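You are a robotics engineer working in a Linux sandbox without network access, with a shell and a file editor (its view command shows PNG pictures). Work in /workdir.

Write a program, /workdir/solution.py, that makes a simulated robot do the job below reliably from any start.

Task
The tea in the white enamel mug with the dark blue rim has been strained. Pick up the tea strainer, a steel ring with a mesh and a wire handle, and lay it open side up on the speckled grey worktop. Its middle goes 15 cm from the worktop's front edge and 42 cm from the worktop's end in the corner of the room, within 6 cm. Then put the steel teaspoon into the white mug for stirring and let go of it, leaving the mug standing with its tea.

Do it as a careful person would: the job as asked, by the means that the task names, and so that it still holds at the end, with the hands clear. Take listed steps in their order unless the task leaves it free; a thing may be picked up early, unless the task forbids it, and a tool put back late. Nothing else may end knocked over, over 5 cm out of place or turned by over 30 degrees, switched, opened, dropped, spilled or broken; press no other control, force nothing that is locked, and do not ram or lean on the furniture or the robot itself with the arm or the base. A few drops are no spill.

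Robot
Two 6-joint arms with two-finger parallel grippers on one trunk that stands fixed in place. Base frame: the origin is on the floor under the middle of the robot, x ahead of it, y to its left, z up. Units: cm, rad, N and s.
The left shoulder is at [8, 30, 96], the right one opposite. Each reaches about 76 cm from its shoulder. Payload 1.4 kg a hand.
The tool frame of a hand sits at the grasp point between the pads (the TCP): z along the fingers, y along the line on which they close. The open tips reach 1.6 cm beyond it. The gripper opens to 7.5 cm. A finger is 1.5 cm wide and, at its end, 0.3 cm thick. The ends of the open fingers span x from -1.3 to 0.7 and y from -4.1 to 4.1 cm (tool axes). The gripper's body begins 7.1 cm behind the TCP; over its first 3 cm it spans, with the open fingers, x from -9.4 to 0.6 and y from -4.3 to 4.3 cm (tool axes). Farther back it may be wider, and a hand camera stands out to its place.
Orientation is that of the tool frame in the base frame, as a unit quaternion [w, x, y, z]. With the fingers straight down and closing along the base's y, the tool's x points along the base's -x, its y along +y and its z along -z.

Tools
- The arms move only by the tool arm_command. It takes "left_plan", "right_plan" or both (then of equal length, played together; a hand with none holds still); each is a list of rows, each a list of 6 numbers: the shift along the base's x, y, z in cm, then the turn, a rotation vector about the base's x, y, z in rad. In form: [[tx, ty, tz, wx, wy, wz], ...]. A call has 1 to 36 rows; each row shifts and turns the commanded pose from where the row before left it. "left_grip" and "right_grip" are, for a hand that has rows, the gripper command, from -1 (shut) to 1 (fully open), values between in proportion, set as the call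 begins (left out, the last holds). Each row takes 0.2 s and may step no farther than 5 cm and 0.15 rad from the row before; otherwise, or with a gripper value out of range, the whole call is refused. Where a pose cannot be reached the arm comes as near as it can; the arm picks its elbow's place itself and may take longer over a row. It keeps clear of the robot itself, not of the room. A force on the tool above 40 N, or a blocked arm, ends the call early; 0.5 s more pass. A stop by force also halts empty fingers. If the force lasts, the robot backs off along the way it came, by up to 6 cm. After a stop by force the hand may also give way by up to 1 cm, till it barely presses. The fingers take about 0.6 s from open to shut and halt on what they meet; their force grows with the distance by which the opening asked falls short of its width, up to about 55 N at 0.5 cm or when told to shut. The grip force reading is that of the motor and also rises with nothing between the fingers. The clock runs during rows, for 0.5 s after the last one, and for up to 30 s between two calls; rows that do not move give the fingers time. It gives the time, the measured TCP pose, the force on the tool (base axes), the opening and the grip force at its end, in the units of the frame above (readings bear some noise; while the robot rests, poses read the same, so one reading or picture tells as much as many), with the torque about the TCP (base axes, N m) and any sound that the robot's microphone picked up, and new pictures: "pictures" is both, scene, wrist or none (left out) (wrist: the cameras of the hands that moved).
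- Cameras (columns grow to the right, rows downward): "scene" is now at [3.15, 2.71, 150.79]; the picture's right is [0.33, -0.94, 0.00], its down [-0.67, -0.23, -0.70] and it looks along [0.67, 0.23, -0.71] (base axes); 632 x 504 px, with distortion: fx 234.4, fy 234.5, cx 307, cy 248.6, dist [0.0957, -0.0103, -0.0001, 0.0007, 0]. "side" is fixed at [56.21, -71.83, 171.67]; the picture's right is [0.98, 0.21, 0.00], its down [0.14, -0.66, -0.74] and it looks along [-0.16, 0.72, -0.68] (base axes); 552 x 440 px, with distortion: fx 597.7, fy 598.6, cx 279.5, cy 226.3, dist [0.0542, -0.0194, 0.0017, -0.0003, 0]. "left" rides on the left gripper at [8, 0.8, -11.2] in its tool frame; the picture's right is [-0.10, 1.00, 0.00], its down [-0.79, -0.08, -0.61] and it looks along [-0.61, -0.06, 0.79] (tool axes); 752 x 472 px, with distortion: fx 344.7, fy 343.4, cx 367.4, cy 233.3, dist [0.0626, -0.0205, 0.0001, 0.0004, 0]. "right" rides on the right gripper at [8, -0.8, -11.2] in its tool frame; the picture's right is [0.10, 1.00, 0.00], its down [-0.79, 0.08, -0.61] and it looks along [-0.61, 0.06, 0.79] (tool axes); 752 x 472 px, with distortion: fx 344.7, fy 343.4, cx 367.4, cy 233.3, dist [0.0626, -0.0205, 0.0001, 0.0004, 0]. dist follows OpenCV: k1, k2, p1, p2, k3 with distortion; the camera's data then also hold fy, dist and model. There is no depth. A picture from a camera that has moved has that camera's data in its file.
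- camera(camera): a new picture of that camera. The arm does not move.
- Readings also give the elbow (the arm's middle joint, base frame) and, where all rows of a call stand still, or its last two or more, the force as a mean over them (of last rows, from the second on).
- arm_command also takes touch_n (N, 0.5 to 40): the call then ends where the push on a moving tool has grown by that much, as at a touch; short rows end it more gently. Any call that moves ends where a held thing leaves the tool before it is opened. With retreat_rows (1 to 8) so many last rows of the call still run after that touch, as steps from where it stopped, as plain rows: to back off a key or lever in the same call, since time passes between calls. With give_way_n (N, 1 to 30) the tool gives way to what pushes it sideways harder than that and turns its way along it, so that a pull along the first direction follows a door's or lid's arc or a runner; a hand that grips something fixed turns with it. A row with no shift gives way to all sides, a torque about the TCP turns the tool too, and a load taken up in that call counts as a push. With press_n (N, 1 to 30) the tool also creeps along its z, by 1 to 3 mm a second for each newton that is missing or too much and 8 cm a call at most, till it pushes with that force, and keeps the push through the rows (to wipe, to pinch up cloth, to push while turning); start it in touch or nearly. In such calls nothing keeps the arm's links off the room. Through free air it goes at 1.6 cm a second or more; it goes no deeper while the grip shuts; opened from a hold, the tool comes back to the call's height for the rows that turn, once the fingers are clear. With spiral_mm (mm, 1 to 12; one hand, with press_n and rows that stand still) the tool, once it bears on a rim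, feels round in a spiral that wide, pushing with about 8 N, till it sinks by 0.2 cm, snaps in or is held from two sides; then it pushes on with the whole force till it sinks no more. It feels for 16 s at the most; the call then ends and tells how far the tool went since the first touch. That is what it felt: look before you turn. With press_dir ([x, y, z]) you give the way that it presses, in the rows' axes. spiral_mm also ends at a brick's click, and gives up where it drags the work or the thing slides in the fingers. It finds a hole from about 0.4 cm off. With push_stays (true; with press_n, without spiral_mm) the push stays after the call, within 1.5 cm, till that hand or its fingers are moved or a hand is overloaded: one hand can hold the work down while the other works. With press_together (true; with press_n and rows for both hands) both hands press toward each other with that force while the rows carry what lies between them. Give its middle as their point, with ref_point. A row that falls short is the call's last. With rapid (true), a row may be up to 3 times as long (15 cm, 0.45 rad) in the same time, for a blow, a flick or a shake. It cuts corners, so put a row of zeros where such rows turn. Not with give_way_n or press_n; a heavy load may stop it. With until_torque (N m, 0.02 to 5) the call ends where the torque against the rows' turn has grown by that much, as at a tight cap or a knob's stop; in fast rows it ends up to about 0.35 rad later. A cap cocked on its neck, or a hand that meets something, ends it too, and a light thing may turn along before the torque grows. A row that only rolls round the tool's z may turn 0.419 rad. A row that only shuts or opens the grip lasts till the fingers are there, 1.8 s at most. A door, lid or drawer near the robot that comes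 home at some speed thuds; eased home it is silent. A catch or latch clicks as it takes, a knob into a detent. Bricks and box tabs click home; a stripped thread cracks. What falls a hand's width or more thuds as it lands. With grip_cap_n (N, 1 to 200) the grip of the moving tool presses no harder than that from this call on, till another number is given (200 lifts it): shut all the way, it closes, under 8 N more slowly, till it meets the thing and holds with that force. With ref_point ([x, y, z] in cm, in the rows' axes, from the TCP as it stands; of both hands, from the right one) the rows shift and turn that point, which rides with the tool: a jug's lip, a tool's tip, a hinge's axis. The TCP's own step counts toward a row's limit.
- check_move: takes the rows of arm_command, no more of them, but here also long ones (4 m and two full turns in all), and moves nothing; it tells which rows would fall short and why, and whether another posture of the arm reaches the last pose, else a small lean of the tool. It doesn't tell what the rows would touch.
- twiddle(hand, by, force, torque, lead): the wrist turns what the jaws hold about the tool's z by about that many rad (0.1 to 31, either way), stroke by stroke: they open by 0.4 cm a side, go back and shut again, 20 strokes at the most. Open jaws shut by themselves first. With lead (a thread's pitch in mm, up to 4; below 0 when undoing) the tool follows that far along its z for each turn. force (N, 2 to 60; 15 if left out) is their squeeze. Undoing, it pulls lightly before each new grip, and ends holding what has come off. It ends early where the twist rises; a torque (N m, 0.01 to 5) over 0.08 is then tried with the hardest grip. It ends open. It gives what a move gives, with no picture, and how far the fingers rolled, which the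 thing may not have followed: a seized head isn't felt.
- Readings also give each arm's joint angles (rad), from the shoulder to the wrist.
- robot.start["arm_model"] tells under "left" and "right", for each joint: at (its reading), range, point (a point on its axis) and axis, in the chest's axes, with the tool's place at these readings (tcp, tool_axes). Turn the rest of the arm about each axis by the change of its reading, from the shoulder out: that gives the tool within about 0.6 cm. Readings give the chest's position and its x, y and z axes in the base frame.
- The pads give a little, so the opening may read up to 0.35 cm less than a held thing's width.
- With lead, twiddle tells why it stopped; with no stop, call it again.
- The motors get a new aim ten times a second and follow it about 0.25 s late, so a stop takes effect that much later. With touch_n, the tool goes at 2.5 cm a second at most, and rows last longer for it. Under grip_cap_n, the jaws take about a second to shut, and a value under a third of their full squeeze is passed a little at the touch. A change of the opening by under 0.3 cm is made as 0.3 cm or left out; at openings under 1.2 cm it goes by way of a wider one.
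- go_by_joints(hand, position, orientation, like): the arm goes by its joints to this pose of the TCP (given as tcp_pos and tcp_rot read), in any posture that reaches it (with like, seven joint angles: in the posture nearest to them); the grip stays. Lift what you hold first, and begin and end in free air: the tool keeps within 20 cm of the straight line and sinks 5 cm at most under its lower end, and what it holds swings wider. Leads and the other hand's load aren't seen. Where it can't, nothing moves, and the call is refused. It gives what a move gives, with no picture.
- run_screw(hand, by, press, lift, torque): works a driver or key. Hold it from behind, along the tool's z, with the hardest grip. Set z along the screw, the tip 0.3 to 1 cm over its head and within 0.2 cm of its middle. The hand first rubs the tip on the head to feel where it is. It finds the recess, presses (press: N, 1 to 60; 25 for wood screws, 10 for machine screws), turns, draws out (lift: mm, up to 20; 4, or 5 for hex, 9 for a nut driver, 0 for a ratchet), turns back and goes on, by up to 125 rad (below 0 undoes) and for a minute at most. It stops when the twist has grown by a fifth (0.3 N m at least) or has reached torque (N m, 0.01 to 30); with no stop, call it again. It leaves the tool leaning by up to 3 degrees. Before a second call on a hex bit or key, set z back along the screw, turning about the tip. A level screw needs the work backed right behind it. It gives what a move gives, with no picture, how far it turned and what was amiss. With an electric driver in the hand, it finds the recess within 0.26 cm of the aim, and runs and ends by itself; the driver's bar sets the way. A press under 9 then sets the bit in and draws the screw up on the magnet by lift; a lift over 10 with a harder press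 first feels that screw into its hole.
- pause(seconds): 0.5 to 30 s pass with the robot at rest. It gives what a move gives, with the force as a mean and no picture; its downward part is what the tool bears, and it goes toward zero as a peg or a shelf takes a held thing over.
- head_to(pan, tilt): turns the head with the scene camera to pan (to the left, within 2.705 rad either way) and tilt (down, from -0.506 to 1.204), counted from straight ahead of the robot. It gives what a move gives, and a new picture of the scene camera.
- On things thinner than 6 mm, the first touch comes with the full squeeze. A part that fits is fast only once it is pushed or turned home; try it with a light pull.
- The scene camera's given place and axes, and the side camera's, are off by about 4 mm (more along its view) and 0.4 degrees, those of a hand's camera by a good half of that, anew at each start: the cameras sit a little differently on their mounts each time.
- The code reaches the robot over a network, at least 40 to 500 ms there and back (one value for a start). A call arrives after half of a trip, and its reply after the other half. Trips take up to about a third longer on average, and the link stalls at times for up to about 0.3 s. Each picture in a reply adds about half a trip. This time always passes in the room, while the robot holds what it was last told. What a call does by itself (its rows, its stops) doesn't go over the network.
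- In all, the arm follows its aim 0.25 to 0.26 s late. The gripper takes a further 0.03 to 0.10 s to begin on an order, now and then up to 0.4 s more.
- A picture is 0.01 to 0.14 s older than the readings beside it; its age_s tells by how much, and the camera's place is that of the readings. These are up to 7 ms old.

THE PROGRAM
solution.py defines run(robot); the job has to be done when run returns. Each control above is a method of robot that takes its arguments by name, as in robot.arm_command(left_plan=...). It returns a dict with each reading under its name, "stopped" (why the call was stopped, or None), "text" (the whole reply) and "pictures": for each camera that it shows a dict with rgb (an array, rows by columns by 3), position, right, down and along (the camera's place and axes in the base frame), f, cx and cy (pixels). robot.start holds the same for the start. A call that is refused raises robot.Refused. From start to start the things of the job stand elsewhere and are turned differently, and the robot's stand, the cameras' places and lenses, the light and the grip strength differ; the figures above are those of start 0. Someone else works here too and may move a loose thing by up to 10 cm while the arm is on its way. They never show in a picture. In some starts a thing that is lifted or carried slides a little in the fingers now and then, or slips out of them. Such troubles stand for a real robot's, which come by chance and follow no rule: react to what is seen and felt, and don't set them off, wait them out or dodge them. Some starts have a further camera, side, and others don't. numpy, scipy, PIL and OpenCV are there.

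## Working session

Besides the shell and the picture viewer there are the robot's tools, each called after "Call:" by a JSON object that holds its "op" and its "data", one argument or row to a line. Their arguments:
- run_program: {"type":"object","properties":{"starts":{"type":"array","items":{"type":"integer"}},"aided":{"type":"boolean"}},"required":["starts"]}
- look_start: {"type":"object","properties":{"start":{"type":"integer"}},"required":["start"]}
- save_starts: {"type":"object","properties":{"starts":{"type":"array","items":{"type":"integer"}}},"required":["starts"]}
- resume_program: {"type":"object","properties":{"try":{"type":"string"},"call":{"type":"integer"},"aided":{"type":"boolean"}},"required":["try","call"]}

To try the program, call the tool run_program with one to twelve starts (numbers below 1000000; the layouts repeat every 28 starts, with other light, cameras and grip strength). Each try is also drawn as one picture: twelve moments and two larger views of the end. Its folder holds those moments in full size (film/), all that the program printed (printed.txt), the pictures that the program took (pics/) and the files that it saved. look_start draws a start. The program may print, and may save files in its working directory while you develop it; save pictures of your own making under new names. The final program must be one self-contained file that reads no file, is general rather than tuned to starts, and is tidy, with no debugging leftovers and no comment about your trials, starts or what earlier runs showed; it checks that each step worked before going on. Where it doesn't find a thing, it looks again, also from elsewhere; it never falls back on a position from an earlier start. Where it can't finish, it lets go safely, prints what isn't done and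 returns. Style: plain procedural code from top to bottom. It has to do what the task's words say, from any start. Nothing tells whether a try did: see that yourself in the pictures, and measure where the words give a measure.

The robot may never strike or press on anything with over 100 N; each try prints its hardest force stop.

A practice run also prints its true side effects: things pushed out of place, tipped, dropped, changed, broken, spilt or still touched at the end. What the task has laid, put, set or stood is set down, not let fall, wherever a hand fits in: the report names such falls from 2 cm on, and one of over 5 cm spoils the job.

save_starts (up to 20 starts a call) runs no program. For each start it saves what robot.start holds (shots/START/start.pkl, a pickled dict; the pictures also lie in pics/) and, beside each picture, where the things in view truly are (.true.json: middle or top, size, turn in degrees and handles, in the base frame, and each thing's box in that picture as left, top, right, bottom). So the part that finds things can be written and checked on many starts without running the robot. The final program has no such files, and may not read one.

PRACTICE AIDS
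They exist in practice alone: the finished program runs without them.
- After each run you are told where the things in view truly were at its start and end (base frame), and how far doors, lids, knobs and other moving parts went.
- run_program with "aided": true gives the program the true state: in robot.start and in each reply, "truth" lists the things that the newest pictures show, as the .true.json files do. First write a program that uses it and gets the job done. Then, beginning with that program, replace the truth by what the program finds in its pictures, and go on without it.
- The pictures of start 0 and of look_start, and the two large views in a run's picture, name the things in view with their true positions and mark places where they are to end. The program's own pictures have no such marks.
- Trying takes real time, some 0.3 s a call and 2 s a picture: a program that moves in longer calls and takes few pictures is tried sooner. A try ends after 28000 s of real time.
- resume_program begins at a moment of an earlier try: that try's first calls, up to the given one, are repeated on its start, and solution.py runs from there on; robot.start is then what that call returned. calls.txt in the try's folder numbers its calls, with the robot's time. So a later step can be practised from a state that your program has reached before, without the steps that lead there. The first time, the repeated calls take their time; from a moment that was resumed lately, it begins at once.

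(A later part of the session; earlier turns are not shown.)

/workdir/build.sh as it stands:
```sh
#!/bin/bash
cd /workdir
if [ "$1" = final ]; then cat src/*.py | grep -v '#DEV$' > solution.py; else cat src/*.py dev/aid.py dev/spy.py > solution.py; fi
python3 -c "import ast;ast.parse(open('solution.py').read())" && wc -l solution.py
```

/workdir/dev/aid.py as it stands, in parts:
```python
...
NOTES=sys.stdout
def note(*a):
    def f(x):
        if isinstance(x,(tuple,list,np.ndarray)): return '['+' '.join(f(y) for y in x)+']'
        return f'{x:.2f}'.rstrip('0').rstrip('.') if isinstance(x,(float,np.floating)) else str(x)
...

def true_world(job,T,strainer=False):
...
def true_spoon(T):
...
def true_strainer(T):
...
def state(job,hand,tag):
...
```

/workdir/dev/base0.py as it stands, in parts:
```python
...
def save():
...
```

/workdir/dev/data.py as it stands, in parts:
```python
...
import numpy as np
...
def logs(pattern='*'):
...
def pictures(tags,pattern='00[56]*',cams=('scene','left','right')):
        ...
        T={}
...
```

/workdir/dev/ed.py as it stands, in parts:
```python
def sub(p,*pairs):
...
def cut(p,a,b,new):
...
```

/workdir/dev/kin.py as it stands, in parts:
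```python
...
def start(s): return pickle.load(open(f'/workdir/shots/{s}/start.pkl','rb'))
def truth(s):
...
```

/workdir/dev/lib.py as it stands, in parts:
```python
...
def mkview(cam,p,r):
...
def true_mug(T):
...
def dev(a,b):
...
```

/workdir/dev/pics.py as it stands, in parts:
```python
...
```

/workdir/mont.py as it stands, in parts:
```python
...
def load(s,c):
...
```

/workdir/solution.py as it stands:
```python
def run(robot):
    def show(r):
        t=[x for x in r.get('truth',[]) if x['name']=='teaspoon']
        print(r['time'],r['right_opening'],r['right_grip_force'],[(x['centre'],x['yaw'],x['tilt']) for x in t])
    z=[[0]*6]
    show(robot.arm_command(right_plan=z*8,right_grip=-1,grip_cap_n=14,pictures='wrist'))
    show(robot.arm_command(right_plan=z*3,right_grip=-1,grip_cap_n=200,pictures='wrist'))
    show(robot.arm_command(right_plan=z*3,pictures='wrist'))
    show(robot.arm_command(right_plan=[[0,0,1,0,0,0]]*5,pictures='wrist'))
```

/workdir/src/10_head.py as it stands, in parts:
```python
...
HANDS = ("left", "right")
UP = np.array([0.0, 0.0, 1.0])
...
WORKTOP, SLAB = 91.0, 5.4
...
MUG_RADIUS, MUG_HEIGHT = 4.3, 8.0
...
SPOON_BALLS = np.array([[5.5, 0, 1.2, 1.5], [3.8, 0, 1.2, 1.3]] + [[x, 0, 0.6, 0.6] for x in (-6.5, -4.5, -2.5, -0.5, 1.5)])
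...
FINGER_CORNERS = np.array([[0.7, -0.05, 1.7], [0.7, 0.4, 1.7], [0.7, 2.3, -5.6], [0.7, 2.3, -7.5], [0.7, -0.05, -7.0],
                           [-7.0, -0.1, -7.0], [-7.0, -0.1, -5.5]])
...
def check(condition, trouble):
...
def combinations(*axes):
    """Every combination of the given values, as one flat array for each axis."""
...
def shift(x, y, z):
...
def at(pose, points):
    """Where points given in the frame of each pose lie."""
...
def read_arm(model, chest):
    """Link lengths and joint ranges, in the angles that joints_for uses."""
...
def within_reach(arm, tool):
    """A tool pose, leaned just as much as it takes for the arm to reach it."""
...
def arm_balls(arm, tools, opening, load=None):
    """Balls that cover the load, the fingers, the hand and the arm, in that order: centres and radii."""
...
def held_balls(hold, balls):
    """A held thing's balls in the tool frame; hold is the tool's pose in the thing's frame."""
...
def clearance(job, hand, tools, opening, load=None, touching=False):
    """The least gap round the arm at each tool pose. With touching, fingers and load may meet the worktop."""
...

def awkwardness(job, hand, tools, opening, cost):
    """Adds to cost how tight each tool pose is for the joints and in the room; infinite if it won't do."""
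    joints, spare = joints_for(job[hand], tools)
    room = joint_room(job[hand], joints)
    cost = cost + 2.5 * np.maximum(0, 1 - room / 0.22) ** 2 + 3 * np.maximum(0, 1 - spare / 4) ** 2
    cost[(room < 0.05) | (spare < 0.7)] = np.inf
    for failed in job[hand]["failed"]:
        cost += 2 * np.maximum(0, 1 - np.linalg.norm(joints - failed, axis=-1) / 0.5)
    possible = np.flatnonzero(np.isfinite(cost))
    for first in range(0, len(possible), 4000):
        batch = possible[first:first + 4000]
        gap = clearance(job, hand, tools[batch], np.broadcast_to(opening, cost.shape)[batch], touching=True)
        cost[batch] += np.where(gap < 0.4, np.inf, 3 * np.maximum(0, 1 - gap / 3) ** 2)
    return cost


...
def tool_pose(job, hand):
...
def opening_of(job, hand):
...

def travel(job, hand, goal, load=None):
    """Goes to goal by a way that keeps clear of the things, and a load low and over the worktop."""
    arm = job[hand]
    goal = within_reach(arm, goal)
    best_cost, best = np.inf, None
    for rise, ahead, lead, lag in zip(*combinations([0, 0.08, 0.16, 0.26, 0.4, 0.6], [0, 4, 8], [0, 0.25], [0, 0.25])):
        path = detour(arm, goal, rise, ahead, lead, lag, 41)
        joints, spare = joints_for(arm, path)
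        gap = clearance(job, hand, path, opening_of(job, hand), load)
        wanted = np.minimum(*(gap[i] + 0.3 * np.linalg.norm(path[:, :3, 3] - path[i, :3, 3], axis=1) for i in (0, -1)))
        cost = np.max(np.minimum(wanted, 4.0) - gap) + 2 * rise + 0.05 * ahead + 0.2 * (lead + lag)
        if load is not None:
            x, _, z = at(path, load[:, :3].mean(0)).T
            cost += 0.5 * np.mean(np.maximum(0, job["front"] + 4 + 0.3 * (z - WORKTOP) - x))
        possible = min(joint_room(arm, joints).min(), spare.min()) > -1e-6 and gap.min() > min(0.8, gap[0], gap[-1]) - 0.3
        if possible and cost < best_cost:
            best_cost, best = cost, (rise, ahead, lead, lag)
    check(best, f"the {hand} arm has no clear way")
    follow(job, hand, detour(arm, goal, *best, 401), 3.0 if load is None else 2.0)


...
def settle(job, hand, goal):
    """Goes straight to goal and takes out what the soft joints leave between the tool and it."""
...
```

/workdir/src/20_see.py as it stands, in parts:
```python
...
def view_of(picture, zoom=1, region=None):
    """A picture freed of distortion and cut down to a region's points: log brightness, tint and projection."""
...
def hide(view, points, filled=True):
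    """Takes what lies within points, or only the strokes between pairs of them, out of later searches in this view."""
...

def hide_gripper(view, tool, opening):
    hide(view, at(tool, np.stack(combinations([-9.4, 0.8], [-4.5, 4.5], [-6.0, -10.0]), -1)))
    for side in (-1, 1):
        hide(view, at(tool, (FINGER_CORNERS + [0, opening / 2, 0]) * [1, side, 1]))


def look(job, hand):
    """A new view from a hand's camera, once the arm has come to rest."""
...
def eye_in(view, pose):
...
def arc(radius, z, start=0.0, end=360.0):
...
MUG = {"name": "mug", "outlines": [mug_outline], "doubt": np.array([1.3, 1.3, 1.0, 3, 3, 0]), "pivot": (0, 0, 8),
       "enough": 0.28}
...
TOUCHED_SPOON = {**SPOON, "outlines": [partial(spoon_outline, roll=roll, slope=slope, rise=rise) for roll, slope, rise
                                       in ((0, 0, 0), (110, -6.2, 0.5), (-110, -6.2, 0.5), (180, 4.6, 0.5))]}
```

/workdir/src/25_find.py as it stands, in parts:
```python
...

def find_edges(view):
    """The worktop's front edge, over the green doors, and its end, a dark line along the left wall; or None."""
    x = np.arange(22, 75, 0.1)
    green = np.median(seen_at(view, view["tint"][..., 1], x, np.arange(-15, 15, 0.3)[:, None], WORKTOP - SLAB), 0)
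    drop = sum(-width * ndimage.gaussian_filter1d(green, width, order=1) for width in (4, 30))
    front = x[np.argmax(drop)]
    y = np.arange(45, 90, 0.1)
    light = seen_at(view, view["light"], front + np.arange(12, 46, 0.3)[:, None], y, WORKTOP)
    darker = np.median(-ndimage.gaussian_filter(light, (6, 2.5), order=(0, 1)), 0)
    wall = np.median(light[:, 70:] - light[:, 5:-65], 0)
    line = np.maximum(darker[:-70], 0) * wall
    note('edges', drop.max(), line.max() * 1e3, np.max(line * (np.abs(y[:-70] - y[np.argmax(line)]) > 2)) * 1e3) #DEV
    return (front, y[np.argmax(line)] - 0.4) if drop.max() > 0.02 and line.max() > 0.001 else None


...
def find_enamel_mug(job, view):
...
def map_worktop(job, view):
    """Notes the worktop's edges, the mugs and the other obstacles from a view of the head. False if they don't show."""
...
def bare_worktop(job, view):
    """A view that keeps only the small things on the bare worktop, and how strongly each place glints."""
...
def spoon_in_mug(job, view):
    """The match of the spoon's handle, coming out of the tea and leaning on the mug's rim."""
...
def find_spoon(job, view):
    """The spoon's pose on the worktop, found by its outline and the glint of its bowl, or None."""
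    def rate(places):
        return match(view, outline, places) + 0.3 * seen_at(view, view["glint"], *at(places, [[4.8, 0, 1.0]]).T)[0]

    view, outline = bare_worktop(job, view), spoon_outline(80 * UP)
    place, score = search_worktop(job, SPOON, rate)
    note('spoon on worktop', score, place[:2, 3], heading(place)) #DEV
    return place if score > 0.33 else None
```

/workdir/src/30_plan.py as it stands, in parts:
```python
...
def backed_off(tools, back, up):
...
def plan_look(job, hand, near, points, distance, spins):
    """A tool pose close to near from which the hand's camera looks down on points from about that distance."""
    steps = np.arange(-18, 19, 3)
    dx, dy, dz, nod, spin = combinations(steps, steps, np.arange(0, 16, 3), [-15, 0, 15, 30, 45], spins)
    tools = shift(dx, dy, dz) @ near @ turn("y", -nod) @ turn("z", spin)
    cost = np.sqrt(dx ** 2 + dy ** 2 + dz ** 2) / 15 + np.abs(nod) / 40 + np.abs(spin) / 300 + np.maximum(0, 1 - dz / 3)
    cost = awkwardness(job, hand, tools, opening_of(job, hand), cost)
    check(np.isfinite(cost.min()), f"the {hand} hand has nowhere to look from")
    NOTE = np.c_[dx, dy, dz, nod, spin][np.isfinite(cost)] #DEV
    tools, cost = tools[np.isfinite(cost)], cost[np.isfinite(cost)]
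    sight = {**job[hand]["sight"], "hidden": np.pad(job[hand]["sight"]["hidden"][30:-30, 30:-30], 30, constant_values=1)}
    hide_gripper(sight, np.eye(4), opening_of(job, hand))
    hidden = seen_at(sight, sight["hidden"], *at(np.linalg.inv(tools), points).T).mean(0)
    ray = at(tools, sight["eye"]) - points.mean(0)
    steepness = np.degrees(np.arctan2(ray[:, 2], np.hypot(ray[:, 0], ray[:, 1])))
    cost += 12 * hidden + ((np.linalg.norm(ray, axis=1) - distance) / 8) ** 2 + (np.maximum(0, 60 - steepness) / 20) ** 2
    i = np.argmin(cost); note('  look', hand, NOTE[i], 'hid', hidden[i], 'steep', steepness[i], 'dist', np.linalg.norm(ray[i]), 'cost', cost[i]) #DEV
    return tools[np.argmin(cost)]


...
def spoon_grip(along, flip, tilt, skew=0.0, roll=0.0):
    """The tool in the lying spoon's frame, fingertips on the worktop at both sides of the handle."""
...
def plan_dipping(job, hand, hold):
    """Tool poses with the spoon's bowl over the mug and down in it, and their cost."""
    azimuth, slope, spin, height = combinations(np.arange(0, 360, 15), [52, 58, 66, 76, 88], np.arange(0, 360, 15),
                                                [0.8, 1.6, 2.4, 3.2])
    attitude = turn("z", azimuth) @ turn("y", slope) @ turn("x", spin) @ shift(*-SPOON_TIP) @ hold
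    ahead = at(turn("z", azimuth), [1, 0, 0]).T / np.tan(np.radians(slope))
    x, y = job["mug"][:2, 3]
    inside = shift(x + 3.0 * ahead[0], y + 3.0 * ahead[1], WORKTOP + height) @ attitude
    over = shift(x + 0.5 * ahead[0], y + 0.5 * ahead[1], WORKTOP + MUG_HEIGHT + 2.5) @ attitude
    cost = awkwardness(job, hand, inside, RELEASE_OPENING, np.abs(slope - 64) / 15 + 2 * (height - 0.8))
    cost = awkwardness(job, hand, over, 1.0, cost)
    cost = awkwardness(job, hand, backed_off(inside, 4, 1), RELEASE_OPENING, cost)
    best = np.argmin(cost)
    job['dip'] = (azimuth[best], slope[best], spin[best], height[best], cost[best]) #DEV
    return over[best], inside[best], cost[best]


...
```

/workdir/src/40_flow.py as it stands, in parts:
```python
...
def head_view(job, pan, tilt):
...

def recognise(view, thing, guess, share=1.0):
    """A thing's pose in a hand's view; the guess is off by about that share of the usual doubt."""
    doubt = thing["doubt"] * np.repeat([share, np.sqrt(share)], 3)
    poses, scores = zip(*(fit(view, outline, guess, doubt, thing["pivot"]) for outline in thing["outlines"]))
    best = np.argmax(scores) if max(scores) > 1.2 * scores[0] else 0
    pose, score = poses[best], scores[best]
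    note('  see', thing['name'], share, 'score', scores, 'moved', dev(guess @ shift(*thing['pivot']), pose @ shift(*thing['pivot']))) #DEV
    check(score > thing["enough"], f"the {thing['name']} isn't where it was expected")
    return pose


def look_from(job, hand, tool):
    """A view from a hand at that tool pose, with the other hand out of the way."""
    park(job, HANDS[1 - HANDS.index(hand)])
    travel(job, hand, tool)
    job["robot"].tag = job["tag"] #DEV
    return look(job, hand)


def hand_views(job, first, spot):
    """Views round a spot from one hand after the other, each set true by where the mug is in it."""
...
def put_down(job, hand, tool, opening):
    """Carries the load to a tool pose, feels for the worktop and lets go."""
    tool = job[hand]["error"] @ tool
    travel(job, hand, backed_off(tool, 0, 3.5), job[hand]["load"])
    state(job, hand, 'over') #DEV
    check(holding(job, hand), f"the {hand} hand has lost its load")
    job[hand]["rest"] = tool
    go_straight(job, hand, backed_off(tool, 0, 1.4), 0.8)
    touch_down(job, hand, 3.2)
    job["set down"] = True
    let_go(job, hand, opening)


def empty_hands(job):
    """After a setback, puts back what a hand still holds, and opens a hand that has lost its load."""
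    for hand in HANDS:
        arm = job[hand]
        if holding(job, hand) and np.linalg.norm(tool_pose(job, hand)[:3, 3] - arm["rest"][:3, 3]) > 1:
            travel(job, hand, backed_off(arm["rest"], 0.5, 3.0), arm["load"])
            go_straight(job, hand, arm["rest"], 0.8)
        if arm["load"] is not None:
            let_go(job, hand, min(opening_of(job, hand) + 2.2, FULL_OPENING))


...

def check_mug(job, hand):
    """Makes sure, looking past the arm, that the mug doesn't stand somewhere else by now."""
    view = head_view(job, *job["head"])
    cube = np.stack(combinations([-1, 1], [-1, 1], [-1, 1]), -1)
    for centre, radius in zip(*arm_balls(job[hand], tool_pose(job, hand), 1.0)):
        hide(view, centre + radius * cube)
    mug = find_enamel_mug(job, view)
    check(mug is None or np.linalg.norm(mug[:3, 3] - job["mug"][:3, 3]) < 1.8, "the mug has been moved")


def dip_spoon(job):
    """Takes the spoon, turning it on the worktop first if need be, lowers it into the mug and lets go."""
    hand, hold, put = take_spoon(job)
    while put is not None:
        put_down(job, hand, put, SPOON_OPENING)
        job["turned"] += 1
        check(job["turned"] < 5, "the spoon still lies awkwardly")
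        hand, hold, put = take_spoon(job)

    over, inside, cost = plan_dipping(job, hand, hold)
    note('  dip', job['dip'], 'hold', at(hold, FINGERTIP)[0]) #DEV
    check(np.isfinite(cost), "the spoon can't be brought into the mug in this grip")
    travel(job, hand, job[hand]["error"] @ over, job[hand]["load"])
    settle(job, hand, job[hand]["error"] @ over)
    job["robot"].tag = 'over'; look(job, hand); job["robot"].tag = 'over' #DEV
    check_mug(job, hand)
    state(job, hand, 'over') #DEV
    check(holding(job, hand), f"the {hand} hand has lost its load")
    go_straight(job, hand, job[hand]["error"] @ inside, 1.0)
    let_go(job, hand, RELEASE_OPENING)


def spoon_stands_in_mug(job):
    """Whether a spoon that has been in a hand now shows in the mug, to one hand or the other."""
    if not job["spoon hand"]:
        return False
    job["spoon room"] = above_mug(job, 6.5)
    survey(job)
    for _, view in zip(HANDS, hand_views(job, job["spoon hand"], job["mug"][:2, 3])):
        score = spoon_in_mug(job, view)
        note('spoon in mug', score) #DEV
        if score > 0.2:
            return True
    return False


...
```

```bash
cd /workdir && grep -l "left the tool" runs/*/printed.txt runs/*/notes.txt 2>/dev/null | cut -d/ -f2 | sort -u | tr '\n' ' '; echo; ls runs | wc -l; for f in $(grep -l "left the tool" runs/*/notes.txt); do echo $f; grep -B2 -A2 "left the tool" $f | grep "true" | cut -c1-120; done; ./build.sh
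```

```text
006_start23 006_start3 009_start18 009_start4 010_start26 010_start3 012_start24 015_start17 018_start61 
75
runs/006_start23/notes.txt
runs/006_start3/notes.txt
runs/009_start18/notes.txt
runs/009_start4/notes.txt
runs/010_start26/notes.txt
  80 lifted open 0.7 Fz -2.9 true [48.7 -15.9 94.6] 151 13 off [1.2 0 -0.4]
  103 lifted open 0.13 Fz 1.9 true [50.7 -15.4 95.3] 157 84 off [0.2 0.5 0]
  155 shut open 0.55 Fz 4.6 true [49.6 -15 91.7] 8 13 off [-1.7 -0.5 -0.7]
runs/010_start3/notes.txt
  63 lifted open 0.68 Fz -3.5 true [48.4 -16.3 93.1] 19 21 off [-3.1 -0.5 -2.1]
runs/012_start24/notes.txt
  16 shut open 1.73 Fz 1.5 true [58.7 5.8 100.7] -88 8 off [-0.8 -0.6 0.2]
  17 lifted open 1.67 Fz -2.8 true [58.5 5.6 101.5] -89 9 off [-0.9 -1.1 -1.1]
  18 down open 0 Fz -1.8 true [60.5 10.2 99.1] -113 14 off [-2.8 2.3 -8.2]
  20 free open 2.21 Fz -6.3 true [60.5 10.2 99.1] -113 14 off [-1.8 0.6 -13.3]
  70 shut open 1.6 Fz 0.8 true [72.6 15.6 93.4] -61 2 off [-0.4 -0.4 0.2]
  73 down open 0.2 Fz 3.5 true [73.7 15.8 93.9] -72 55 off [0.2 -0.1 -0.9]
  75 free open 2.41 Fz -0.4 true [73.2 15.1 93.4] -110 3 off [1.8 -1.5 -3.6]
runs/015_start17/notes.txt
  15 shut open 1.64 Fz 2.1 true [65.1 2.1 100.7] -89 9 off [-0.3 0 0.4]
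  17 over open 0.19 Fz 2.2 true [67.4 20.9 97.9] -19 28 off [-0.9 1.3 -0.2]
runs/018_start61/notes.txt
  52 shut open 0.66 Fz 3.9 true [55.6 -12.2 91.7] -162 1 off [-0.8 -0.3 -0.1]
  53 lifted open 0.66 Fz -2.8 true [55.2 -12.4 93.9] -162 2 off [-0.8 -0.4 -0.3]
  54 down open 0 Fz 0.4 true [60.3 -10.9 91.7] -166 0 off [4.6 1.2 -12]
  57 free open 2.2 Fz -5.3 true [60.3 -10.9 91.7] -166 0 off [7.4 2.2 -18]
1543 solution.py
```

Call:
{"op": "run_program", "data": {
  "starts": [77],
  "aided": true
}}

```text
start 77: the program ran to its end; ended at 281 s after 136 calls; force stops 0; side effects: none; picture: runs/022_start77/film.png
truly, at the start (base frame, cm): tea strainer middle [54.0, 5.8, 100.7], turned -90.0 degrees; store unit worktop top [68.4, -8.0, 91.0], turned -90.0 degrees; teaspoon middle [55.8, -13.9, 91.7], turned 97.0 degrees; enamel mug middle [54.3, 4.0, 95.0], turned -80.0 degrees; folded cleaning cloth middle [53.0, -30.0, 91.3], its own corners [[44.9, -21.8, 91.1], [44.8, -22.5, 91.3], [45.3, -22.4, 91.4], [45.6, -22.1, 91.6]], 26% lying open; marker pen middle [50.0, -50.0, 91.9], turned -20.0 degrees; mug middle [60.2, 34.5, 95.7], turned -89.0 degrees; top store unit drawer middle [62.2, 35.7, 77.9], slid to 0.0 (shut 0.0, open 47.5); labelled sachet middle [68.0, -27.0, 91.4]; labelled sachet middle [68.0, -40.0, 91.4]; left store unit cupboard drawer middle [62.2, -10.4, 77.9], slid to 0.0 (shut 0.0, open 47.5); batch card middle [51.0, -65.0, 91.0], its own corners [[46.8, -58.9, 91.0], [47.7, -71.6, 91.0], [55.2, -71.1, 91.0], [54.3, -58.4, 91.0]], 100% lying open; right store unit cupboard drawer middle [62.2, -54.1, 77.9], slid to 0.0 (shut 0.0, open 47.5); second store unit drawer middle [62.2, 35.7, 63.5], slid to 0.0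 (shut 0.0, open 47.5)
truly, at the end (base frame, cm): tea strainer middle [52.5, 19.1, 93.4], turned -1.0 degrees; store unit worktop top [68.4, -8.0, 91.0], turned -90.0 degrees; teaspoon middle [54.4, 6.7, 96.7], turned -85.0 degrees; enamel mug middle [55.1, 3.6, 95.0], turned -85.0 degrees; marker pen middle [50.0, -50.0, 91.9], turned -20.0 degrees; folded cleaning cloth middle [53.0, -30.0, 91.3], its own corners [[44.9, -21.8, 91.1], [44.8, -22.5, 91.3], [45.3, -22.4, 91.4], [45.6, -22.1, 91.6]], 26% lying open; batch card middle [51.0, -65.0, 91.0], its own corners [[46.8, -58.9, 91.0], [47.7, -71.6, 91.0], [55.2, -71.1, 91.0], [54.3, -58.4, 91.0]], 100% lying open; mug middle [60.2, 34.5, 95.7], turned -89.0 degrees
truly, parts that move: top store unit drawer slides from 0 (shut) to 475 (open) mm: 0 at the start, 0 to 0 on the way, 0 at the end; left store unit cupboard drawer slides from 0 (shut) to 475 (open) mm: 0 at the start, 0 to 0 on the way, 0 at the end; right store unit cupboard drawer slides from 0 (shut) to 475 (open) mm: 0 at the start, 0 to 0 on the way, 0 at the end; second store unit drawer slides from 0 (shut) to 475 (open) mm: 0 at the start, 0 to 0 on the way, 0 at the end; kettle lid turns from 0 (shut) to 82 (open) degrees: -0 at the start, -0 to -0 on the way, -0 at the end
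Setback: stopped in row 14 (left hand): the held thing left the tool; the commanded pose is now the measured one
```

```bash
cd /workdir; F='see \|look \|^mug\|touch'; grep -v "$F" runs/022_start77/notes.txt | tail -n +11 | cut -c1-150; cd dev; cat > mugmoves.py <<'E'
from data import *
for name,L in logs(sys.argv[1]):
    last={}
    for i,(t,r,c) in enumerate(L):
        for x in r.get('truth',[]):
            if x['name'] in('enamel mug','mug'):
                p=np.array(x['centre']);n=x['name']
                if n in last and np.linalg.norm(p-last[n])>0.15: print(name,i,n,(p-last[n]).round(1),x.get('tilt'))
                last[n]=p
E
python3 mugmoves.py '018*'; python3 mugmoves.py '022*'
```

```text
strainer on worktop 0.37 [56.27 18.83] -0.54
  strainer off [-0.7 -0.2 -0.2 0.1 3 0.4] laid off goal 1.23
spoon on worktop 0.5 [55.01 -14.17] 97.68
spoon plan [right [0.6 0 35] [0 -16 3.4] 1.78 to 53 -14 -15 0 0.89 5.67]
  miss [-0.52 -0.35] over worktop 1.11
  error [0.83 1.36 0.82]
  48 shut open 0.41 Fz 2.6 true [56.4 -13.8 91.7] 100 11 off [0.9 0.1 -0.6]
  49 lifted open 0.41 Fz -3.4 true [56 -13.8 95.1] 100 11 off [0.7 0.4 -0.6]
  50 over open 0.44 Fz 2.2 true [53.7 -13.9 95] -10 21 off [0.3 0.4 -0.7]
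  55 down open 0.41 Fz 4.6 true [54.8 -13.8 91.8] -11 21 off [0.4 0.3 -0.7]
  58 free open 3.4 Fz -2 true [54.9 -13.3 91.7] -11 13 off [3.6 0.6 -5.2]
spoon on worktop 0.43 [54.33 -13.37] -11.39
spoon plan [left [-3.8 0 50] [0 0 3.4] 1.12 1.91]
  miss [-0.1 -0.22] over worktop -1.01
  error [0.31 0.92 -1]
  82 shut open 0.7 Fz 4.1 true [55 -13.8 91.8] -9 16 off [0.6 -0.1 -0.1]
  83 lifted open 0.7 Fz -4.1 true [54.7 -13.4 93.2] -9 16 off [0.8 0.1 -0.3]
  dip [315 66 225 0.8 0.56] hold -3.86
  !! call 84 stopped in row 14 (left hand): the held thing left the tool; the commanded pose is now the measured one []
SETBACK 84 stopped in row 14 (left hand): the held thing left the tool; the commanded pose is now the measured one
  84 down open 0 Fz -0.4 true [49.7 -9.9 91.8] 130 178 off [-4.5 -4.9 -18.4]
  87 free open 2.18 Fz -8.2 true [49.6 -9.9 91.8] 129 176 off [-2.1 -6.6 -23.8]
spoon in mug 0.08
spoon in mug 0.19
spoon on worktop 0.37 [48.7 -9.21] 137.93
spoon plan [right [-2.8 180 15] [0 -8 3.4] 1.71 3.53]
  miss [-0.44 -0.7] over worktop 0.73
  error [1.52 -1.29 0.64]
  115 shut open 0.81 Fz 5.1 true [49.9 -9.7 91.8] 128 177 off [-0.1 -1 -0.2]
  116 lifted open 0.81 Fz -8.5 true [52.4 -8.8 94.6] 128 173 off [-0.7 -1.2 -2.2]
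  dip [180 66 0 0.8 0.85] hold -3.31
  122 over open 0.81 Fz 2.2 true [58.2 3.6 104.8] -169 112 off [2.3 -2.3 -3.3] TIP [1.6 -2.2 7.3] err [1.7 -2.6 -3.4]
  123 down open 0.81 Fz 5.1 true [58 3.4 98] -173 112 off [2.3 -2.5 -3.2] TIP [0.2 -1.8 0.5] err [0 -2.4 -3.1]
  126 free open 2.63 Fz -3.3 true [54.4 6.7 96.7] -85 51 off [3.5 1.2 -3.5] TIP [-0.2 -2.9 0.2] err [5 -2.6 -2.6]
spoon in mug 0.37
strainer on worktop 0.28 [55.94 19.23] -0.11
  strainer off [-1 0.2 -0.1 0.2 3 0.9] laid off goal 1.27
18:68 80 enamel mug [0.1 0.2 0. ] 0
18:73 16 enamel mug [-0.1 -0.5  0. ] 0
18:73 89 enamel mug [ 0.3 -0.1  0. ] 0
18:73 90 enamel mug [ 0.2 -0.1  0. ] 0
18:73 97 enamel mug [ 0.2 -0.1  0. ] 0
18:73 99 enamel mug [0.2 0.  0. ] 0
22:77 123 enamel mug [ 1.2 -0.3  0. ] 0
22:77 125 enamel mug [-0.4  0.   0. ] 0
```

```bash
cd /workdir/dev; python3 - <<'E'
from data import *
for name,L in logs('022*'):
    for i in list(range(111,124)):
        t,r,c=L[i];s=[x for x in r.get('truth',[]) if x['name']=='teaspoon']
        print(i,t,r['time'],r['right_tcp_pos'],r['right_joint angles'],r['right_force'],[(x['centre'],x['handles'][0]) for x in s], re.findall(r'[^\n]*(?:short|reach)[^\n]*',r['text'])[:1])
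E
python3 pics.py 2 0.7 22:77:92,93,94,95,96,97,98,99 | tail -1;  tail -32 ../runs/022_start77/notes.txt | head -14 | cut -c1-150
```

```text
111 arm_command 227.2 [53.41, -12.64, 93.7] [0.339, 0.845, 0.0, 0.791, 1.292, 1.784, 1.255] [7.0, 2.3, 5.7] [([49.6, -9.9, 91.8], [50.8, -11.5, 91.9])] []
112 at 228.1 [53.41, -12.64, 93.69] [0.339, 0.845, 0.0, 0.791, 1.292, 1.784, 1.255] [4.5, 2.4, 4.5] [([49.6, -9.9, 91.8], [50.8, -11.5, 91.9])] []
113 arm_command 230.4 [53.55, -12.62, 93.68] [0.339, 0.845, 0.0, 0.792, 1.283, 1.784, 1.255] [0.5, 0.6, 0.6] [([49.7, -9.9, 91.8], [50.9, -11.4, 91.9])] []
114 arm_command 231.2 [53.58, -12.6, 93.65] [0.339, 0.845, 0.0, 0.792, 1.283, 1.784, 1.255] [6.4, 3.2, 6.1] [([49.7, -9.9, 91.8], [50.9, -11.4, 91.9])] []
115 arm_command 232.6 [53.4, -12.7, 93.57] [0.339, 0.841, 0.0, 0.801, 1.285, 1.785, 1.251] [4.9, 2.4, 5.1] [([49.9, -9.7, 91.8], [51.1, -11.2, 91.9])] []
116 arm_command 234.3 [56.38, -11.6, 98.54] [0.34, 0.881, 0.0, 0.56, 1.325, 1.787, 1.251] [-14.1, -5.5, -8.5] [([52.4, -8.8, 94.6], [53.6, -10.4, 94.8])] []
117 arm_command 239.3 [57.7, 4.16, 112.71] [0.761, 0.616, 0.0, 1.068, 0.079, 2.325, 0.143] [1.4, -0.8, 1.3] [([58.0, 3.1, 105.3], [58.8, 3.2, 107.1])] []
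118 arm_command 240.2 [57.7, 4.19, 112.67] [0.761, 0.616, 0.0, 1.07, 0.077, 2.325, 0.143] [0.4, 0.5, 1.5] [([58.0, 3.1, 105.3], [58.8, 3.3, 107.1])] []
119 arm_command 241.0 [57.89, 4.29, 112.58] [0.759, 0.618, 0.0, 1.079, 0.054, 2.323, 0.143] [2.5, 2.5, 1.7] [([58.2, 3.4, 105.2], [58.9, 3.5, 107.0])] []
120 arm_command 241.9 [57.81, 4.57, 112.18] [0.764, 0.62, 0.0, 1.094, 0.033, 2.325, 0.143] [0.1, 1.2, 2.3] [([58.2, 3.6, 104.8], [58.9, 3.7, 106.6])] []
121 over 242.7 [57.81, 4.58, 112.16] [0.764, 0.62, 0.0, 1.094, 0.033, 2.325, 0.143] [0.4, 0.5, 2.2] [([58.2, 3.6, 104.8], [58.9, 3.7, 106.6])] []
122 over 242.7 [57.81, 4.58, 112.16] [0.764, 0.62, 0.0, 1.094, 0.033, 2.325, 0.143] [0.4, 0.5, 2.2] [([58.2, 3.6, 104.8], [58.9, 3.7, 106.6])] []
123 arm_command 246.2 [57.5, 4.41, 105.26] [0.773, 0.62, 0.0, 1.424, -0.365, 2.353, 0.131] [4.7, 5.6, 5.1] [([58.0, 3.4, 98.0], [58.7, 3.4, 99.8])] []
  look left [3 3 6 15 100] hid 0.06 steep 55.19 dist 26.72 cost 2.04
  see mug 1.5 score [0.49] moved [-0.8 0.5 -0.8 -3.8 1.6 0.1]
spoon in mug 0.08
  look right [-6 3 3 15 100] hid 0.03 steep 41.18 dist 27.4 cost 2.5
  see mug 1.5 score [0.5] moved [-1.2 0.1 3.7 5.7 2.5 -0.1]
spoon in mug 0.19
mug 0.41
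spoon on worktop 0.37 [48.7 -9.21] 137.93
spoon plan [right [-2.8 180 15] [0 -8 3.4] 1.71 3.53]
  look right [-6 3 3 0 0] hid 0 steep 48.41 dist 22.97 cost 1.05
  see spoon 1 score [0.25 0.22 0.18 0.29] moved [-1.1 -1.6 0.5 -6.3 -0.8 -9.4]
  see spoon 0.55 score [0.31 0.31 0.27 0.34] moved [-2 -0.4 0.1 -1.4 -1.8 -1.5]
  touch [1.09 0.09 0.04 0.04 0.02] [2.8 -0.4 3.8 3.5 4.2 5.7] lag 0.62
  see spoon 1 score [0.29 0.21 0.31 0.34] moved [0.4 0.7 -0.1 -1.5 -0 0.2]
```

View /workdir/v/a.png

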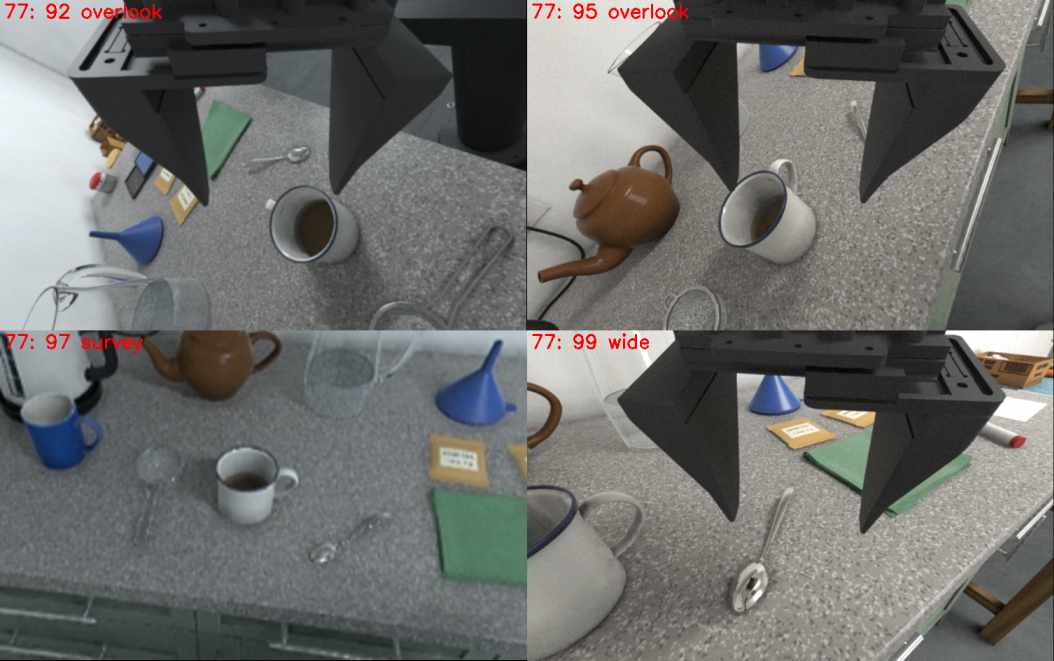

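```bash
cd /workdir/dev && python3 - <<'E'
from ed import *
sub('../src/20_see.py',('''def hide_gripper(view, tool, opening):
    hide(view, at(tool, np.stack(combinations([-9.4, 0.8], [-4.5, 4.5], [-6.0, -10.0]), -1)))
    for side in (-1, 1):
        hide(view, at(tool, (FINGER_CORNERS + [0, opening / 2, 0]) * [1, side, 1]))
''','''def hide_gripper(view, tool, opening, load=None):
    hide(view, at(tool, np.stack(combinations([-9.4, 0.8], [-4.5, 4.5], [-6.0, -10.0]), -1)))
    for side in (-1, 1):
        hide(view, at(tool, (FINGER_CORNERS + [0, opening / 2, 0]) * [1, side, 1]))
    if load is not None:
        hide(view, at(tool, load[:, :3] + load[:, 3:] * np.r_[np.eye(3), -np.eye(3)][:, None]))
'''),("opening_of(job, hand))\n    return view","opening_of(job, hand), job[hand][\"load\"])\n    return view"))
sub('../src/10_head.py',('''        if load is not None:
            x, _, z = at(path, load[:, :3].mean(0)).T
            cost += 0.5 * np.mean(np.maximum(0, job["front"] + 4 + 0.3 * (z - WORKTOP) - x))
''','''        if load is not None:
            cost += 0.5 * overhang(job, path, load).mean()
'''),('''def awkwardness(job''','''def overhang(job, tools, load):
    """How much too near the worktop's front edge a load is at each tool pose, should it slip."""
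    x, _, z = at(tools, load[:, :3].mean(0)).T
    return np.maximum(0, job["front"] + 4 + 0.3 * (z - WORKTOP) - x)


def awkwardness(job'''))
sub('../src/30_plan.py',('''    check(np.isfinite(cost.min()), f"the {hand} hand has nowhere to look from")
''','''    check(np.isfinite(cost.min()), f"the {hand} hand has nowhere to look from")
'''),('''    hide_gripper(sight, np.eye(4), opening_of(job, hand))
''','''    load = job[hand]["load"]
    if load is not None:
        gap = clearance(job, hand, tools, opening_of(job, hand), load)
        cost += np.maximum(0, 5 - gap) + 0.3 * overhang(job, tools, load)
    hide_gripper(sight, np.eye(4), opening_of(job, hand), load)
'''),("[-15, 0, 15, 30, 45], spins","np.arange(-45, 46, 15), spins"))
cut('../src/40_flow.py','def check_mug(job','def dip_spoon(job','''def sight_mug(job, hand, over):
    """Looks at the mug from close to a tool pose over it, and notes how far off the hand's readings are there."""
    rim = at(job["mug"], arc(MUG_RADIUS + 1, MUG_HEIGHT))
    job["tag"] = 'sight' #DEV
    seen = recognise(look_from(job, hand, plan_look(job, hand, over, rim, 24.0, [0])), MUG, job["mug"], 1.5)
    job[hand]["error"] = shift(*at(seen, MUG_HEIGHT * UP) - at(job["mug"], MUG_HEIGHT * UP))
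    note('  error', job[hand]["error"][:3, 3]) #DEV


''')
sub('../src/40_flow.py',('''    travel(job, hand, job[hand]["error"] @ over, job[hand]["load"])
    settle(job, hand, job[hand]["error"] @ over)
    job["robot"].tag = 'over'; look(job, hand); job["robot"].tag = 'over' #DEV
    check_mug(job, hand)
''','''    sight_mug(job, hand, over)
    travel(job, hand, job[hand]["error"] @ over)
    settle(job, hand, job[hand]["error"] @ over)
    job["robot"].tag = 'over'; look(job, hand) #DEV
'''),
('''backed_off(tool, 0, 3.5), job[hand]["load"])''','backed_off(tool, 0, 3.5))'),
('''backed_off(arm["rest"], 0.5, 3.0), arm["load"])''','backed_off(arm["rest"], 0.5, 3.0))'),
('''    for _, view in zip(HANDS, hand_views(job, job["spoon hand"], job["mug"][:2, 3])):
        score = spoon_in_mug(job, view)
        note('spoon in mug', score) #DEV
        if score > 0.2:
            return True
''','''    for view in hand_views(job, job["spoon hand"], job["mug"][:2, 3]):
        score = spoon_in_mug(job, view)
        note('spoon in mug', score) #DEV
        if not 0.14 < score < 0.25:
            return score > 0.2
'''),('"""Whether a spoon that has been in a hand now shows in the mug, to one hand or the other."""','"""Whether a spoon that has been in a hand now shows in the mug, by the first view that leaves no doubt."""'))
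sub('../src/10_head.py',('''def travel(job, hand, goal, load=None):''','def travel(job, hand, goal):'),('''    arm = job[hand]
    goal = within_reach(arm, goal)
''','''    arm, load = job[hand], job[hand]["load"]
    goal = within_reach(arm, goal)
'''))
E
grep -n "travel(" ../src/*.py | cut -c1-120; cat t15.py | head -12
cat > t27.py <<'E'
import lib,io
from lib import *
d=start(0);job={'reply':dict(d)}
for h in HANDS:
    tool,view=tool_pose(job,h),view_of(d['pictures'][h])
    job[h]={**read_arm(d['arm_model'][h],np.array([0,0,96.])),'failed':[],'load':None,'sight':{"matrix": view["matrix"] @ tool, "eye": eye_in(view, tool), "hidden": view["hidden"]}}
    job['reply'][h+'_opening']=0.7
for s,h,way in [(0,'right',(-3.8,0,30)),(15,'right',(-3.8,0,30)),(19,'right',(-3.8,0,45)),(17,'left',(-3.8,0,50)),(6,'left',(-3.8,0,30)),(25,'right',(-2.8,180,30)),(14,'right',(-2.8,180,35)),(13,'right',(-3.8,180,20)),(22,'right',(-2.8,180,-20)),(2,'right',(-2.8,180,15)),(8,'right',(-2.8,180,15)),(24,'right',(-2.8,180,40))]:
    true_world(job,truth(s),True);hold=spoon_grip(*way);over,inside,c=plan_dipping(job,h,hold)
    job[h]['load']=held_balls(hold,SPOON_BALLS);t=time.time();print(s,way,end='')
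    q=plan_look(job,h,over,at(job["mug"], arc(MUG_RADIUS + 1, MUG_HEIGHT)),24.,[0])
    print('     gap',clearance(job,h,q,.7,job[h]['load']).round(1),'overhang',overhang(job,np.array([over,q]),job[h]['load']).round(1),round(time.time()-t,2))
E
python3 t27.py
```

```text
../src/10_head.py:316:def travel(job, hand, goal):
../src/10_head.py:369:        travel(job, hand, goal)
../src/40_flow.py:48:    travel(job, hand, tool)
../src/40_flow.py:108:    travel(job, hand, hover)
../src/40_flow.py:159:    travel(job, hand, backed_off(tool, 0, 3.5))
../src/40_flow.py:174:            travel(job, hand, backed_off(arm["rest"], 0.5, 3.0))
../src/40_flow.py:327:    travel(job, hand, job[hand]["error"] @ over)
import lib,io
from lib import *
d=start(0);job={h:{**read_arm(d['arm_model'][h],np.array([0,0,96.])),'failed':[]} for h in HANDS}
job['reply']=d
for h in HANDS:
    tool,view=tool_pose(job,h),view_of(d['pictures'][h])
    job[h]['sight']={"matrix": view["matrix"] @ tool, "eye": eye_in(view, tool),"hidden": view["hidden"]}
if sys.argv[1]=='o':
  for s in (0,2,4,14,17,24):
    T=truth(s);true_world(job,T)
    job['spoon room']=[(MUG_HEIGHT + 4, footprint(job["mug"], np.array([[0, 0, 0, 9.]])))]
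    for spot in (job['mug'][:2,3],strainer_goal(job)):
0 (-3.8, 0, 30)  look right [-6 -9 0 15 0] hid 0.05 steep 57.58 dist 30.43 cost 5.46
     gap 8.0 overhang [0.3 6.1] 0.02
15 (-3.8, 0, 30)  look right [-6 -9 3 15 0] hid 0 steep 58.17 dist 34.12 cost 5.19
     gap 9.7 overhang [0.3 8.2] 0.02
19 (-3.8, 0, 45)  look right [-6 3 0 15 0] hid 0.05 steep 66.36 dist 28.16 cost 4.57
     gap 5.4 overhang [0.  6.2] 0.02
17 (-3.8, 0, 50)  look left [0 6 0 15 0] hid 0 steep 52 dist 28.04 cost 3.13
     gap 4.5 overhang [1.6 1.5] 0.04
6 (-3.8, 0, 30)  look left [-9 6 0 0 0] hid 0 steep 61.75 dist 30.17 cost 4.7
     gap 6.4 overhang [0.  7.9] 0.01
25 (-2.8, 180, 30)  look right [-12 -15 3 -45 0] hid 0 steep 34.2 dist 31.18 cost 7.41
     gap 15.5 overhang [0. 8.] 0.08
14 (-2.8, 180, 35)  look right [-9 -18 0 -45 0] hid 0 steep 23.78 dist 30.57 cost 10.84
     gap 13.9 overhang [ 0.9 11.4] 0.07
13 (-3.8, 180, 20)  look right [-12 -9 0 -45 0] hid 0.12 steep 38.18 dist 27.47 cost 9.66
     gap 12.9 overhang [0.  8.7] 0.08
22 (-2.8, 180, -20)  look right [-6 -12 0 -45 0] hid 0 steep 25.41 dist 30.48 cost 11.18
     gap 12.5 overhang [ 6.8 15. ] 0.08
2 (-2.8, 180, 15)  look right [-6 -12 0 -45 0] hid 0 steep 36.33 dist 27.16 cost 7.12
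     gap 11.9 overhang [0.2 8.1] 0.11
8 (-2.8, 180, 15)  look right [-6 -12 0 -45 0] hid 0 steep 36.33 dist 27.16 cost 6.3
     gap 11.9 overhang [0.  5.7] 0.11
24 (-2.8, 180, 40)  look right [-9 -18 0 -45 0] hid 0 steep 23.63 dist 29.84 cost 10.38
     gap 12.8 overhang [ 0. 10.] 0.07
```

```bash
cd /workdir/dev && cat > t28.py <<'E'
import lib,io
from lib import *
R=[]
for name,L in logs('0[12][2-8]*'):
    run,st=name.split(':');txt=open(f'/workdir/runs/{int(run):03d}_start{st}/notes.txt').read()
    m=list(re.finditer(r'(\d+) over open (\S+) .* off \[(.*)\] TIP \[(.*)\] err \[(.*)\]',txt))
    if not m: continue
    m=m[-1];pre=txt[:m.start()];A=lambda s:np.array(s.split(),float)
    E=A(re.findall(r'error \[([^]]*)\]',pre)[-1]);k,tilt,off=re.findall(r'(\d+) shut open .* true \[.*\] \S+ (\S+) off \[(.*)\]',pre)[-1]
    T={};last=None
    for i,(t,r,c) in enumerate(L[:int(k)]):
        T={**T,**{x['name']:x for x in r.get('truth',[])}}
        if t=='survey' and 'scene' in r['pictures']: last=(r,T)
    r,T=last;job={'laid':None,'ruled out':[]};lib.NOTES=io.StringIO();map_worktop(job,mkview('scene',r['pictures']['scene'],r))
    sp=A(re.findall(r'spoon on worktop \S+ \[([^]]*)\]',pre)[-1])
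    r=L[int(m[1])][1];left=r['left_opening']<3
    R.append(np.r_[left,float(tilt)>50,E,A(m[5]),A(off),A(m[3]),(job['mug']-true_mug(T))[:2,3],sp-T['teaspoon']['centre'][:2]])
R=np.array(R);np.save('/tmp/R.npy',R);np.set_printoptions(precision=2,suppress=True,linewidth=150)
print('E, tip err, off at shut, off at over, head mug err, head spoon err')
for nm,s in (('left',(R[:,0]==1)&(R[:,1]==0)),('right',(R[:,0]==0)&(R[:,1]==0)),('odd',R[:,1]==1)):
    print(nm,s.sum());print(R[s,2:].mean(0));print(R[s,2:].std(0))
for k in range(3): print(np.polyfit(R[:,2+k],R[:,5+k],1))
print((R[:,16:18]-R[:,14:16]).std(0))
E
python3 t28.py
```

```text
E, tip err, off at shut, off at over, head mug err, head spoon err
left 7
[ 0.59 -0.56 -0.29 -0.24 -0.5   0.91 -0.1   0.14 -0.04 -0.36 -0.63  0.83  0.23  0.03  0.11 -0.01]
[0.76 0.58 0.56 0.62 0.77 1.16 0.22 0.64 0.07 0.41 0.58 1.05 0.49 0.3  0.37 0.39]
right 25
[ 0.19  0.03  0.16 -0.12 -0.34 -0.21  0.07 -0.1  -0.11  0.09 -0.14 -0.24 -0.03 -0.01 -0.02  0.12]
[0.62 0.71 0.66 0.8  0.79 0.73 0.59 0.44 0.11 0.71 0.5  0.74 0.54 0.44 0.54 0.44]
odd 6
[ 0.85 -0.22  0.21 -0.03 -1.77 -0.27  0.05 -0.8  -0.03  0.77 -1.1  -0.3  -0.18  0.05 -0.42  0.37]
[0.4  1.04 0.83 0.99 1.04 1.63 0.57 0.68 0.24 0.89 0.9  1.46 0.73 0.48 0.73 0.86]
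[ 0.05 -0.15]
[ 0.2  -0.57]
[-0.79  0.06]
[0.29 0.31]
```

```bash
cd /workdir/dev && python3 - <<'E'
from ed import *
sub('../src/20_see.py',("def hide_gripper(view, tool, opening, load=None):","def hide_gripper(view, tool, opening):"),('''    if load is not None:
        hide(view, at(tool, load[:, :3] + load[:, 3:] * np.r_[np.eye(3), -np.eye(3)][:, None]))
''',''),("opening_of(job, hand), job[hand][\"load\"])\n    return view","opening_of(job, hand))\n    return view"))
sub('../src/30_plan.py',('''    load = job[hand]["load"]
    if load is not None:
        gap = clearance(job, hand, tools, opening_of(job, hand), load)
        cost += np.maximum(0, 5 - gap) + 0.3 * overhang(job, tools, load)
    hide_gripper(sight, np.eye(4), opening_of(job, hand), load)
''','''    hide_gripper(sight, np.eye(4), opening_of(job, hand))
'''),("np.arange(-45, 46, 15), spins","[-15, 0, 15, 30, 45], spins"),
("over = shift(x + 0.5 * ahead[0], y + 0.5 * ahead[1], WORKTOP + MUG_HEIGHT + 2.5) @ attitude","over = shift(x - 0.5 * ahead[0], y - 0.5 * ahead[1], WORKTOP + MUG_HEIGHT + 3.5) @ attitude"))
cut('../src/40_flow.py','def sight_mug(job','def dip_spoon(job','''def check_mug(job, hand):
    """Makes sure, looking past the arm, that the mug doesn't stand somewhere else by now."""
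    view = head_view(job, *job["head"])
    cube = np.stack(combinations([-1, 1], [-1, 1], [-1, 1]), -1)
    for centre, radius in zip(*arm_balls(job[hand], tool_pose(job, hand), 1.0)):
        hide(view, centre + radius * cube)
    mug = find_enamel_mug(job, view)
    check(mug is None or np.linalg.norm(mug[:3, 3] - job["mug"][:3, 3]) < 1.8, "the mug has been moved")


''')
sub('../src/40_flow.py',('''    sight_mug(job, hand, over)
''','''    job[hand]["error"][2, 3] *= 1.6  # in free air the hand is further off in height than when it bears on the worktop
'''),("""look(job, hand) #DEV
    state(job, hand, 'over')""","""look(job, hand); job["robot"].tag = 'over' #DEV
    check_mug(job, hand)
    state(job, hand, 'over')"""))
# recognise moves to the finding section
s=open('../src/40_flow.py').read();i=s.index('def recognise(');j=s.index('def look_from(');f=s[i:j];open('../src/40_flow.py','w').write(s[:i]+s[j:])
sub('../src/25_find.py',('def find_edges(view):',f+'def find_edges(view):'),
('''    return place if score > 0.33 else None
''','''    if job["spoon touched"]:
        place = recognise(view, {**TOUCHED_SPOON, "doubt": np.array([1.5, 1.5, 0, 0, 0, 10]), "enough": -1}, place)
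    return place if score > 0.33 else None
'''))
E
cat > t29.py <<'E'
import lib,io
from lib import *
seen=set();R=[]
for name,cam,p,T,r in pictures(['survey'],'0[12][25678]*',('scene',)):
    if T['tea strainer']['centre'][2]>95 or T['teaspoon']['centre'][2]>95: continue
    key=(name.split(':')[1],*np.round(T['teaspoon']['centre']))
    if key in seen or (T['teaspoon']['tilt']<40 and int(name.split(':')[2])<55): continue
    seen.add(key)
    job={'laid':true_strainer(T),'ruled out':[],'spoon touched':False};v=mkview(cam,p,r);lib.NOTES=io.StringIO();map_worktop(job,v)
    q=find_spoon(job,v)
    if q is None: print(name,'none');continue
    lib.NOTES=io.StringIO();q2=recognise(bare_worktop(job,v), {**TOUCHED_SPOON, "doubt": np.array([1.5, 1.5, 0, 0, 0, 10]), "enough": -1}, q)
    print(name,T['teaspoon']['tilt'],dev(true_spoon(T),q)[[0,1,5]],dev(true_spoon(T),q2)[[0,1,5]],re.findall(r'score (.*) moved',lib.NOTES.getvalue())[0])
E
python3 t29.py
```

```text
12:17:76:survey 18 [ 0.2 -0.1  1.4] [ 0.1 -0.1  0.4] [0.31 0.36 0.31 0.34]
12:2:73:survey 13 [0.3 0.3 1. ] [0.3 0.3 1.3] [0.31 0.21 0.32 0.23]
12:24:58:survey 0 [-0.9 -0.3 -0.2] [-1.  -0.3  0.1] [0.3 0.27 0.32 0.23]
15:12:55:survey 0 [ 0.9 -0.8  6.9] [ 0.4 -0.8  7.3] [0.28 0.25 0.26 0.22]
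15:12:82:survey 110 [ 1.  -1.  -4.4] [ 1.  -1.2 -5.7] [0.3 0.31 0.29 0.24]
15:17:73:survey 13 [ 0.4  0.3 -2.2] [ 0.2  0.2 -1.7] [0.23 0.24 0.21 0.2]
15:26:56:survey 0 [-1.4 -0.6 -0.7] [-1.4 -0.6 -0.3] [0.35 0.25 0.3 0.26]
15:26:97:survey 5 [-0.2 -0.8 -5.4] [-1.3 -0.6  0.2] [0.28 0.21 0.27 0.24]
15:7:63:survey 5 [-0.6 -0.2 -1.1] [-0.7 -0.2 -0.9] [0.2 0.18 0.2 0.16]
15:8:62:survey 5 [-0.3 -0.1 -1.5] [-0.3 -0.  -0.1] [0.28 0.23 0.28 0.2]
16:10:70:survey 176 [-1.9 -0.3 -8.4] [-0.1 -0.7 -3.2] [0.21 0.28 0.22 0.26]
17:39:77:survey 18 [ 0.3 -1.1 -0.5] [ 0.4 -1.2 -0.7] [0.31 0.24 0.24 0.25]
17:45:79:survey 18 [ 0.5 -0.1  0.2] [ 0.2 -0.2 -1.9] [0.24 0.26 0.23 0.27]
17:54:67:survey 13 [-0.6 -0.1  0.5] [-0.9 -0.1  1.5] [0.38 0.32 0.36 0.31]
18:58:79:survey 13 [ 0.  -0.6  5.9] [ 0.  -0.4  3.7] [0.3 0.21 0.31 0.26]
18:61:60:survey 0 [-1.1 -0.2  0.4] [-1.2 -0.2 -0.3] [0.39 0.34 0.36 0.35]
18:61:137:survey 13 [-0.6  0.6  2.8] [-0.5  0.6  1.2] [0.28 0.25 0.27 0.26]
18:66:74:survey 13 [ 0.2 -0.5  0. ] [ 0.1 -0.4  0.3] [0.26 0.23 0.25 0.24]
18:67:70:survey 13 [-0.   0.5  0.8] [-0.1  0.5  0.9] [0.37 0.29 0.36 0.31]
18:73:82:survey 13 [1.1 0.5 3.9] [1.1 0.5 2.4] [0.29 0.27 0.24 0.29]
18:77:63:survey 13 [-0.3  1.1  5.2] [-0.3  1.   5.2] [0.24 0.25 0.24 0.25]
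18:78:61:survey 18 [-0.5  1.1 -1. ] [-0.5  1.1 -0.2] [0.34 0.3 0.26 0.29]
22:77:61:survey 13 [-0.6 -0.1  1.1] [ 0.3 -0.1 -1.6] [0.19 0.17 0.21 0.23]
22:77:90:survey 176 [0.9 0.3 9.8] [ 0.9  0.2 10.2] [0.19 0.17 0.2 0.2]
```

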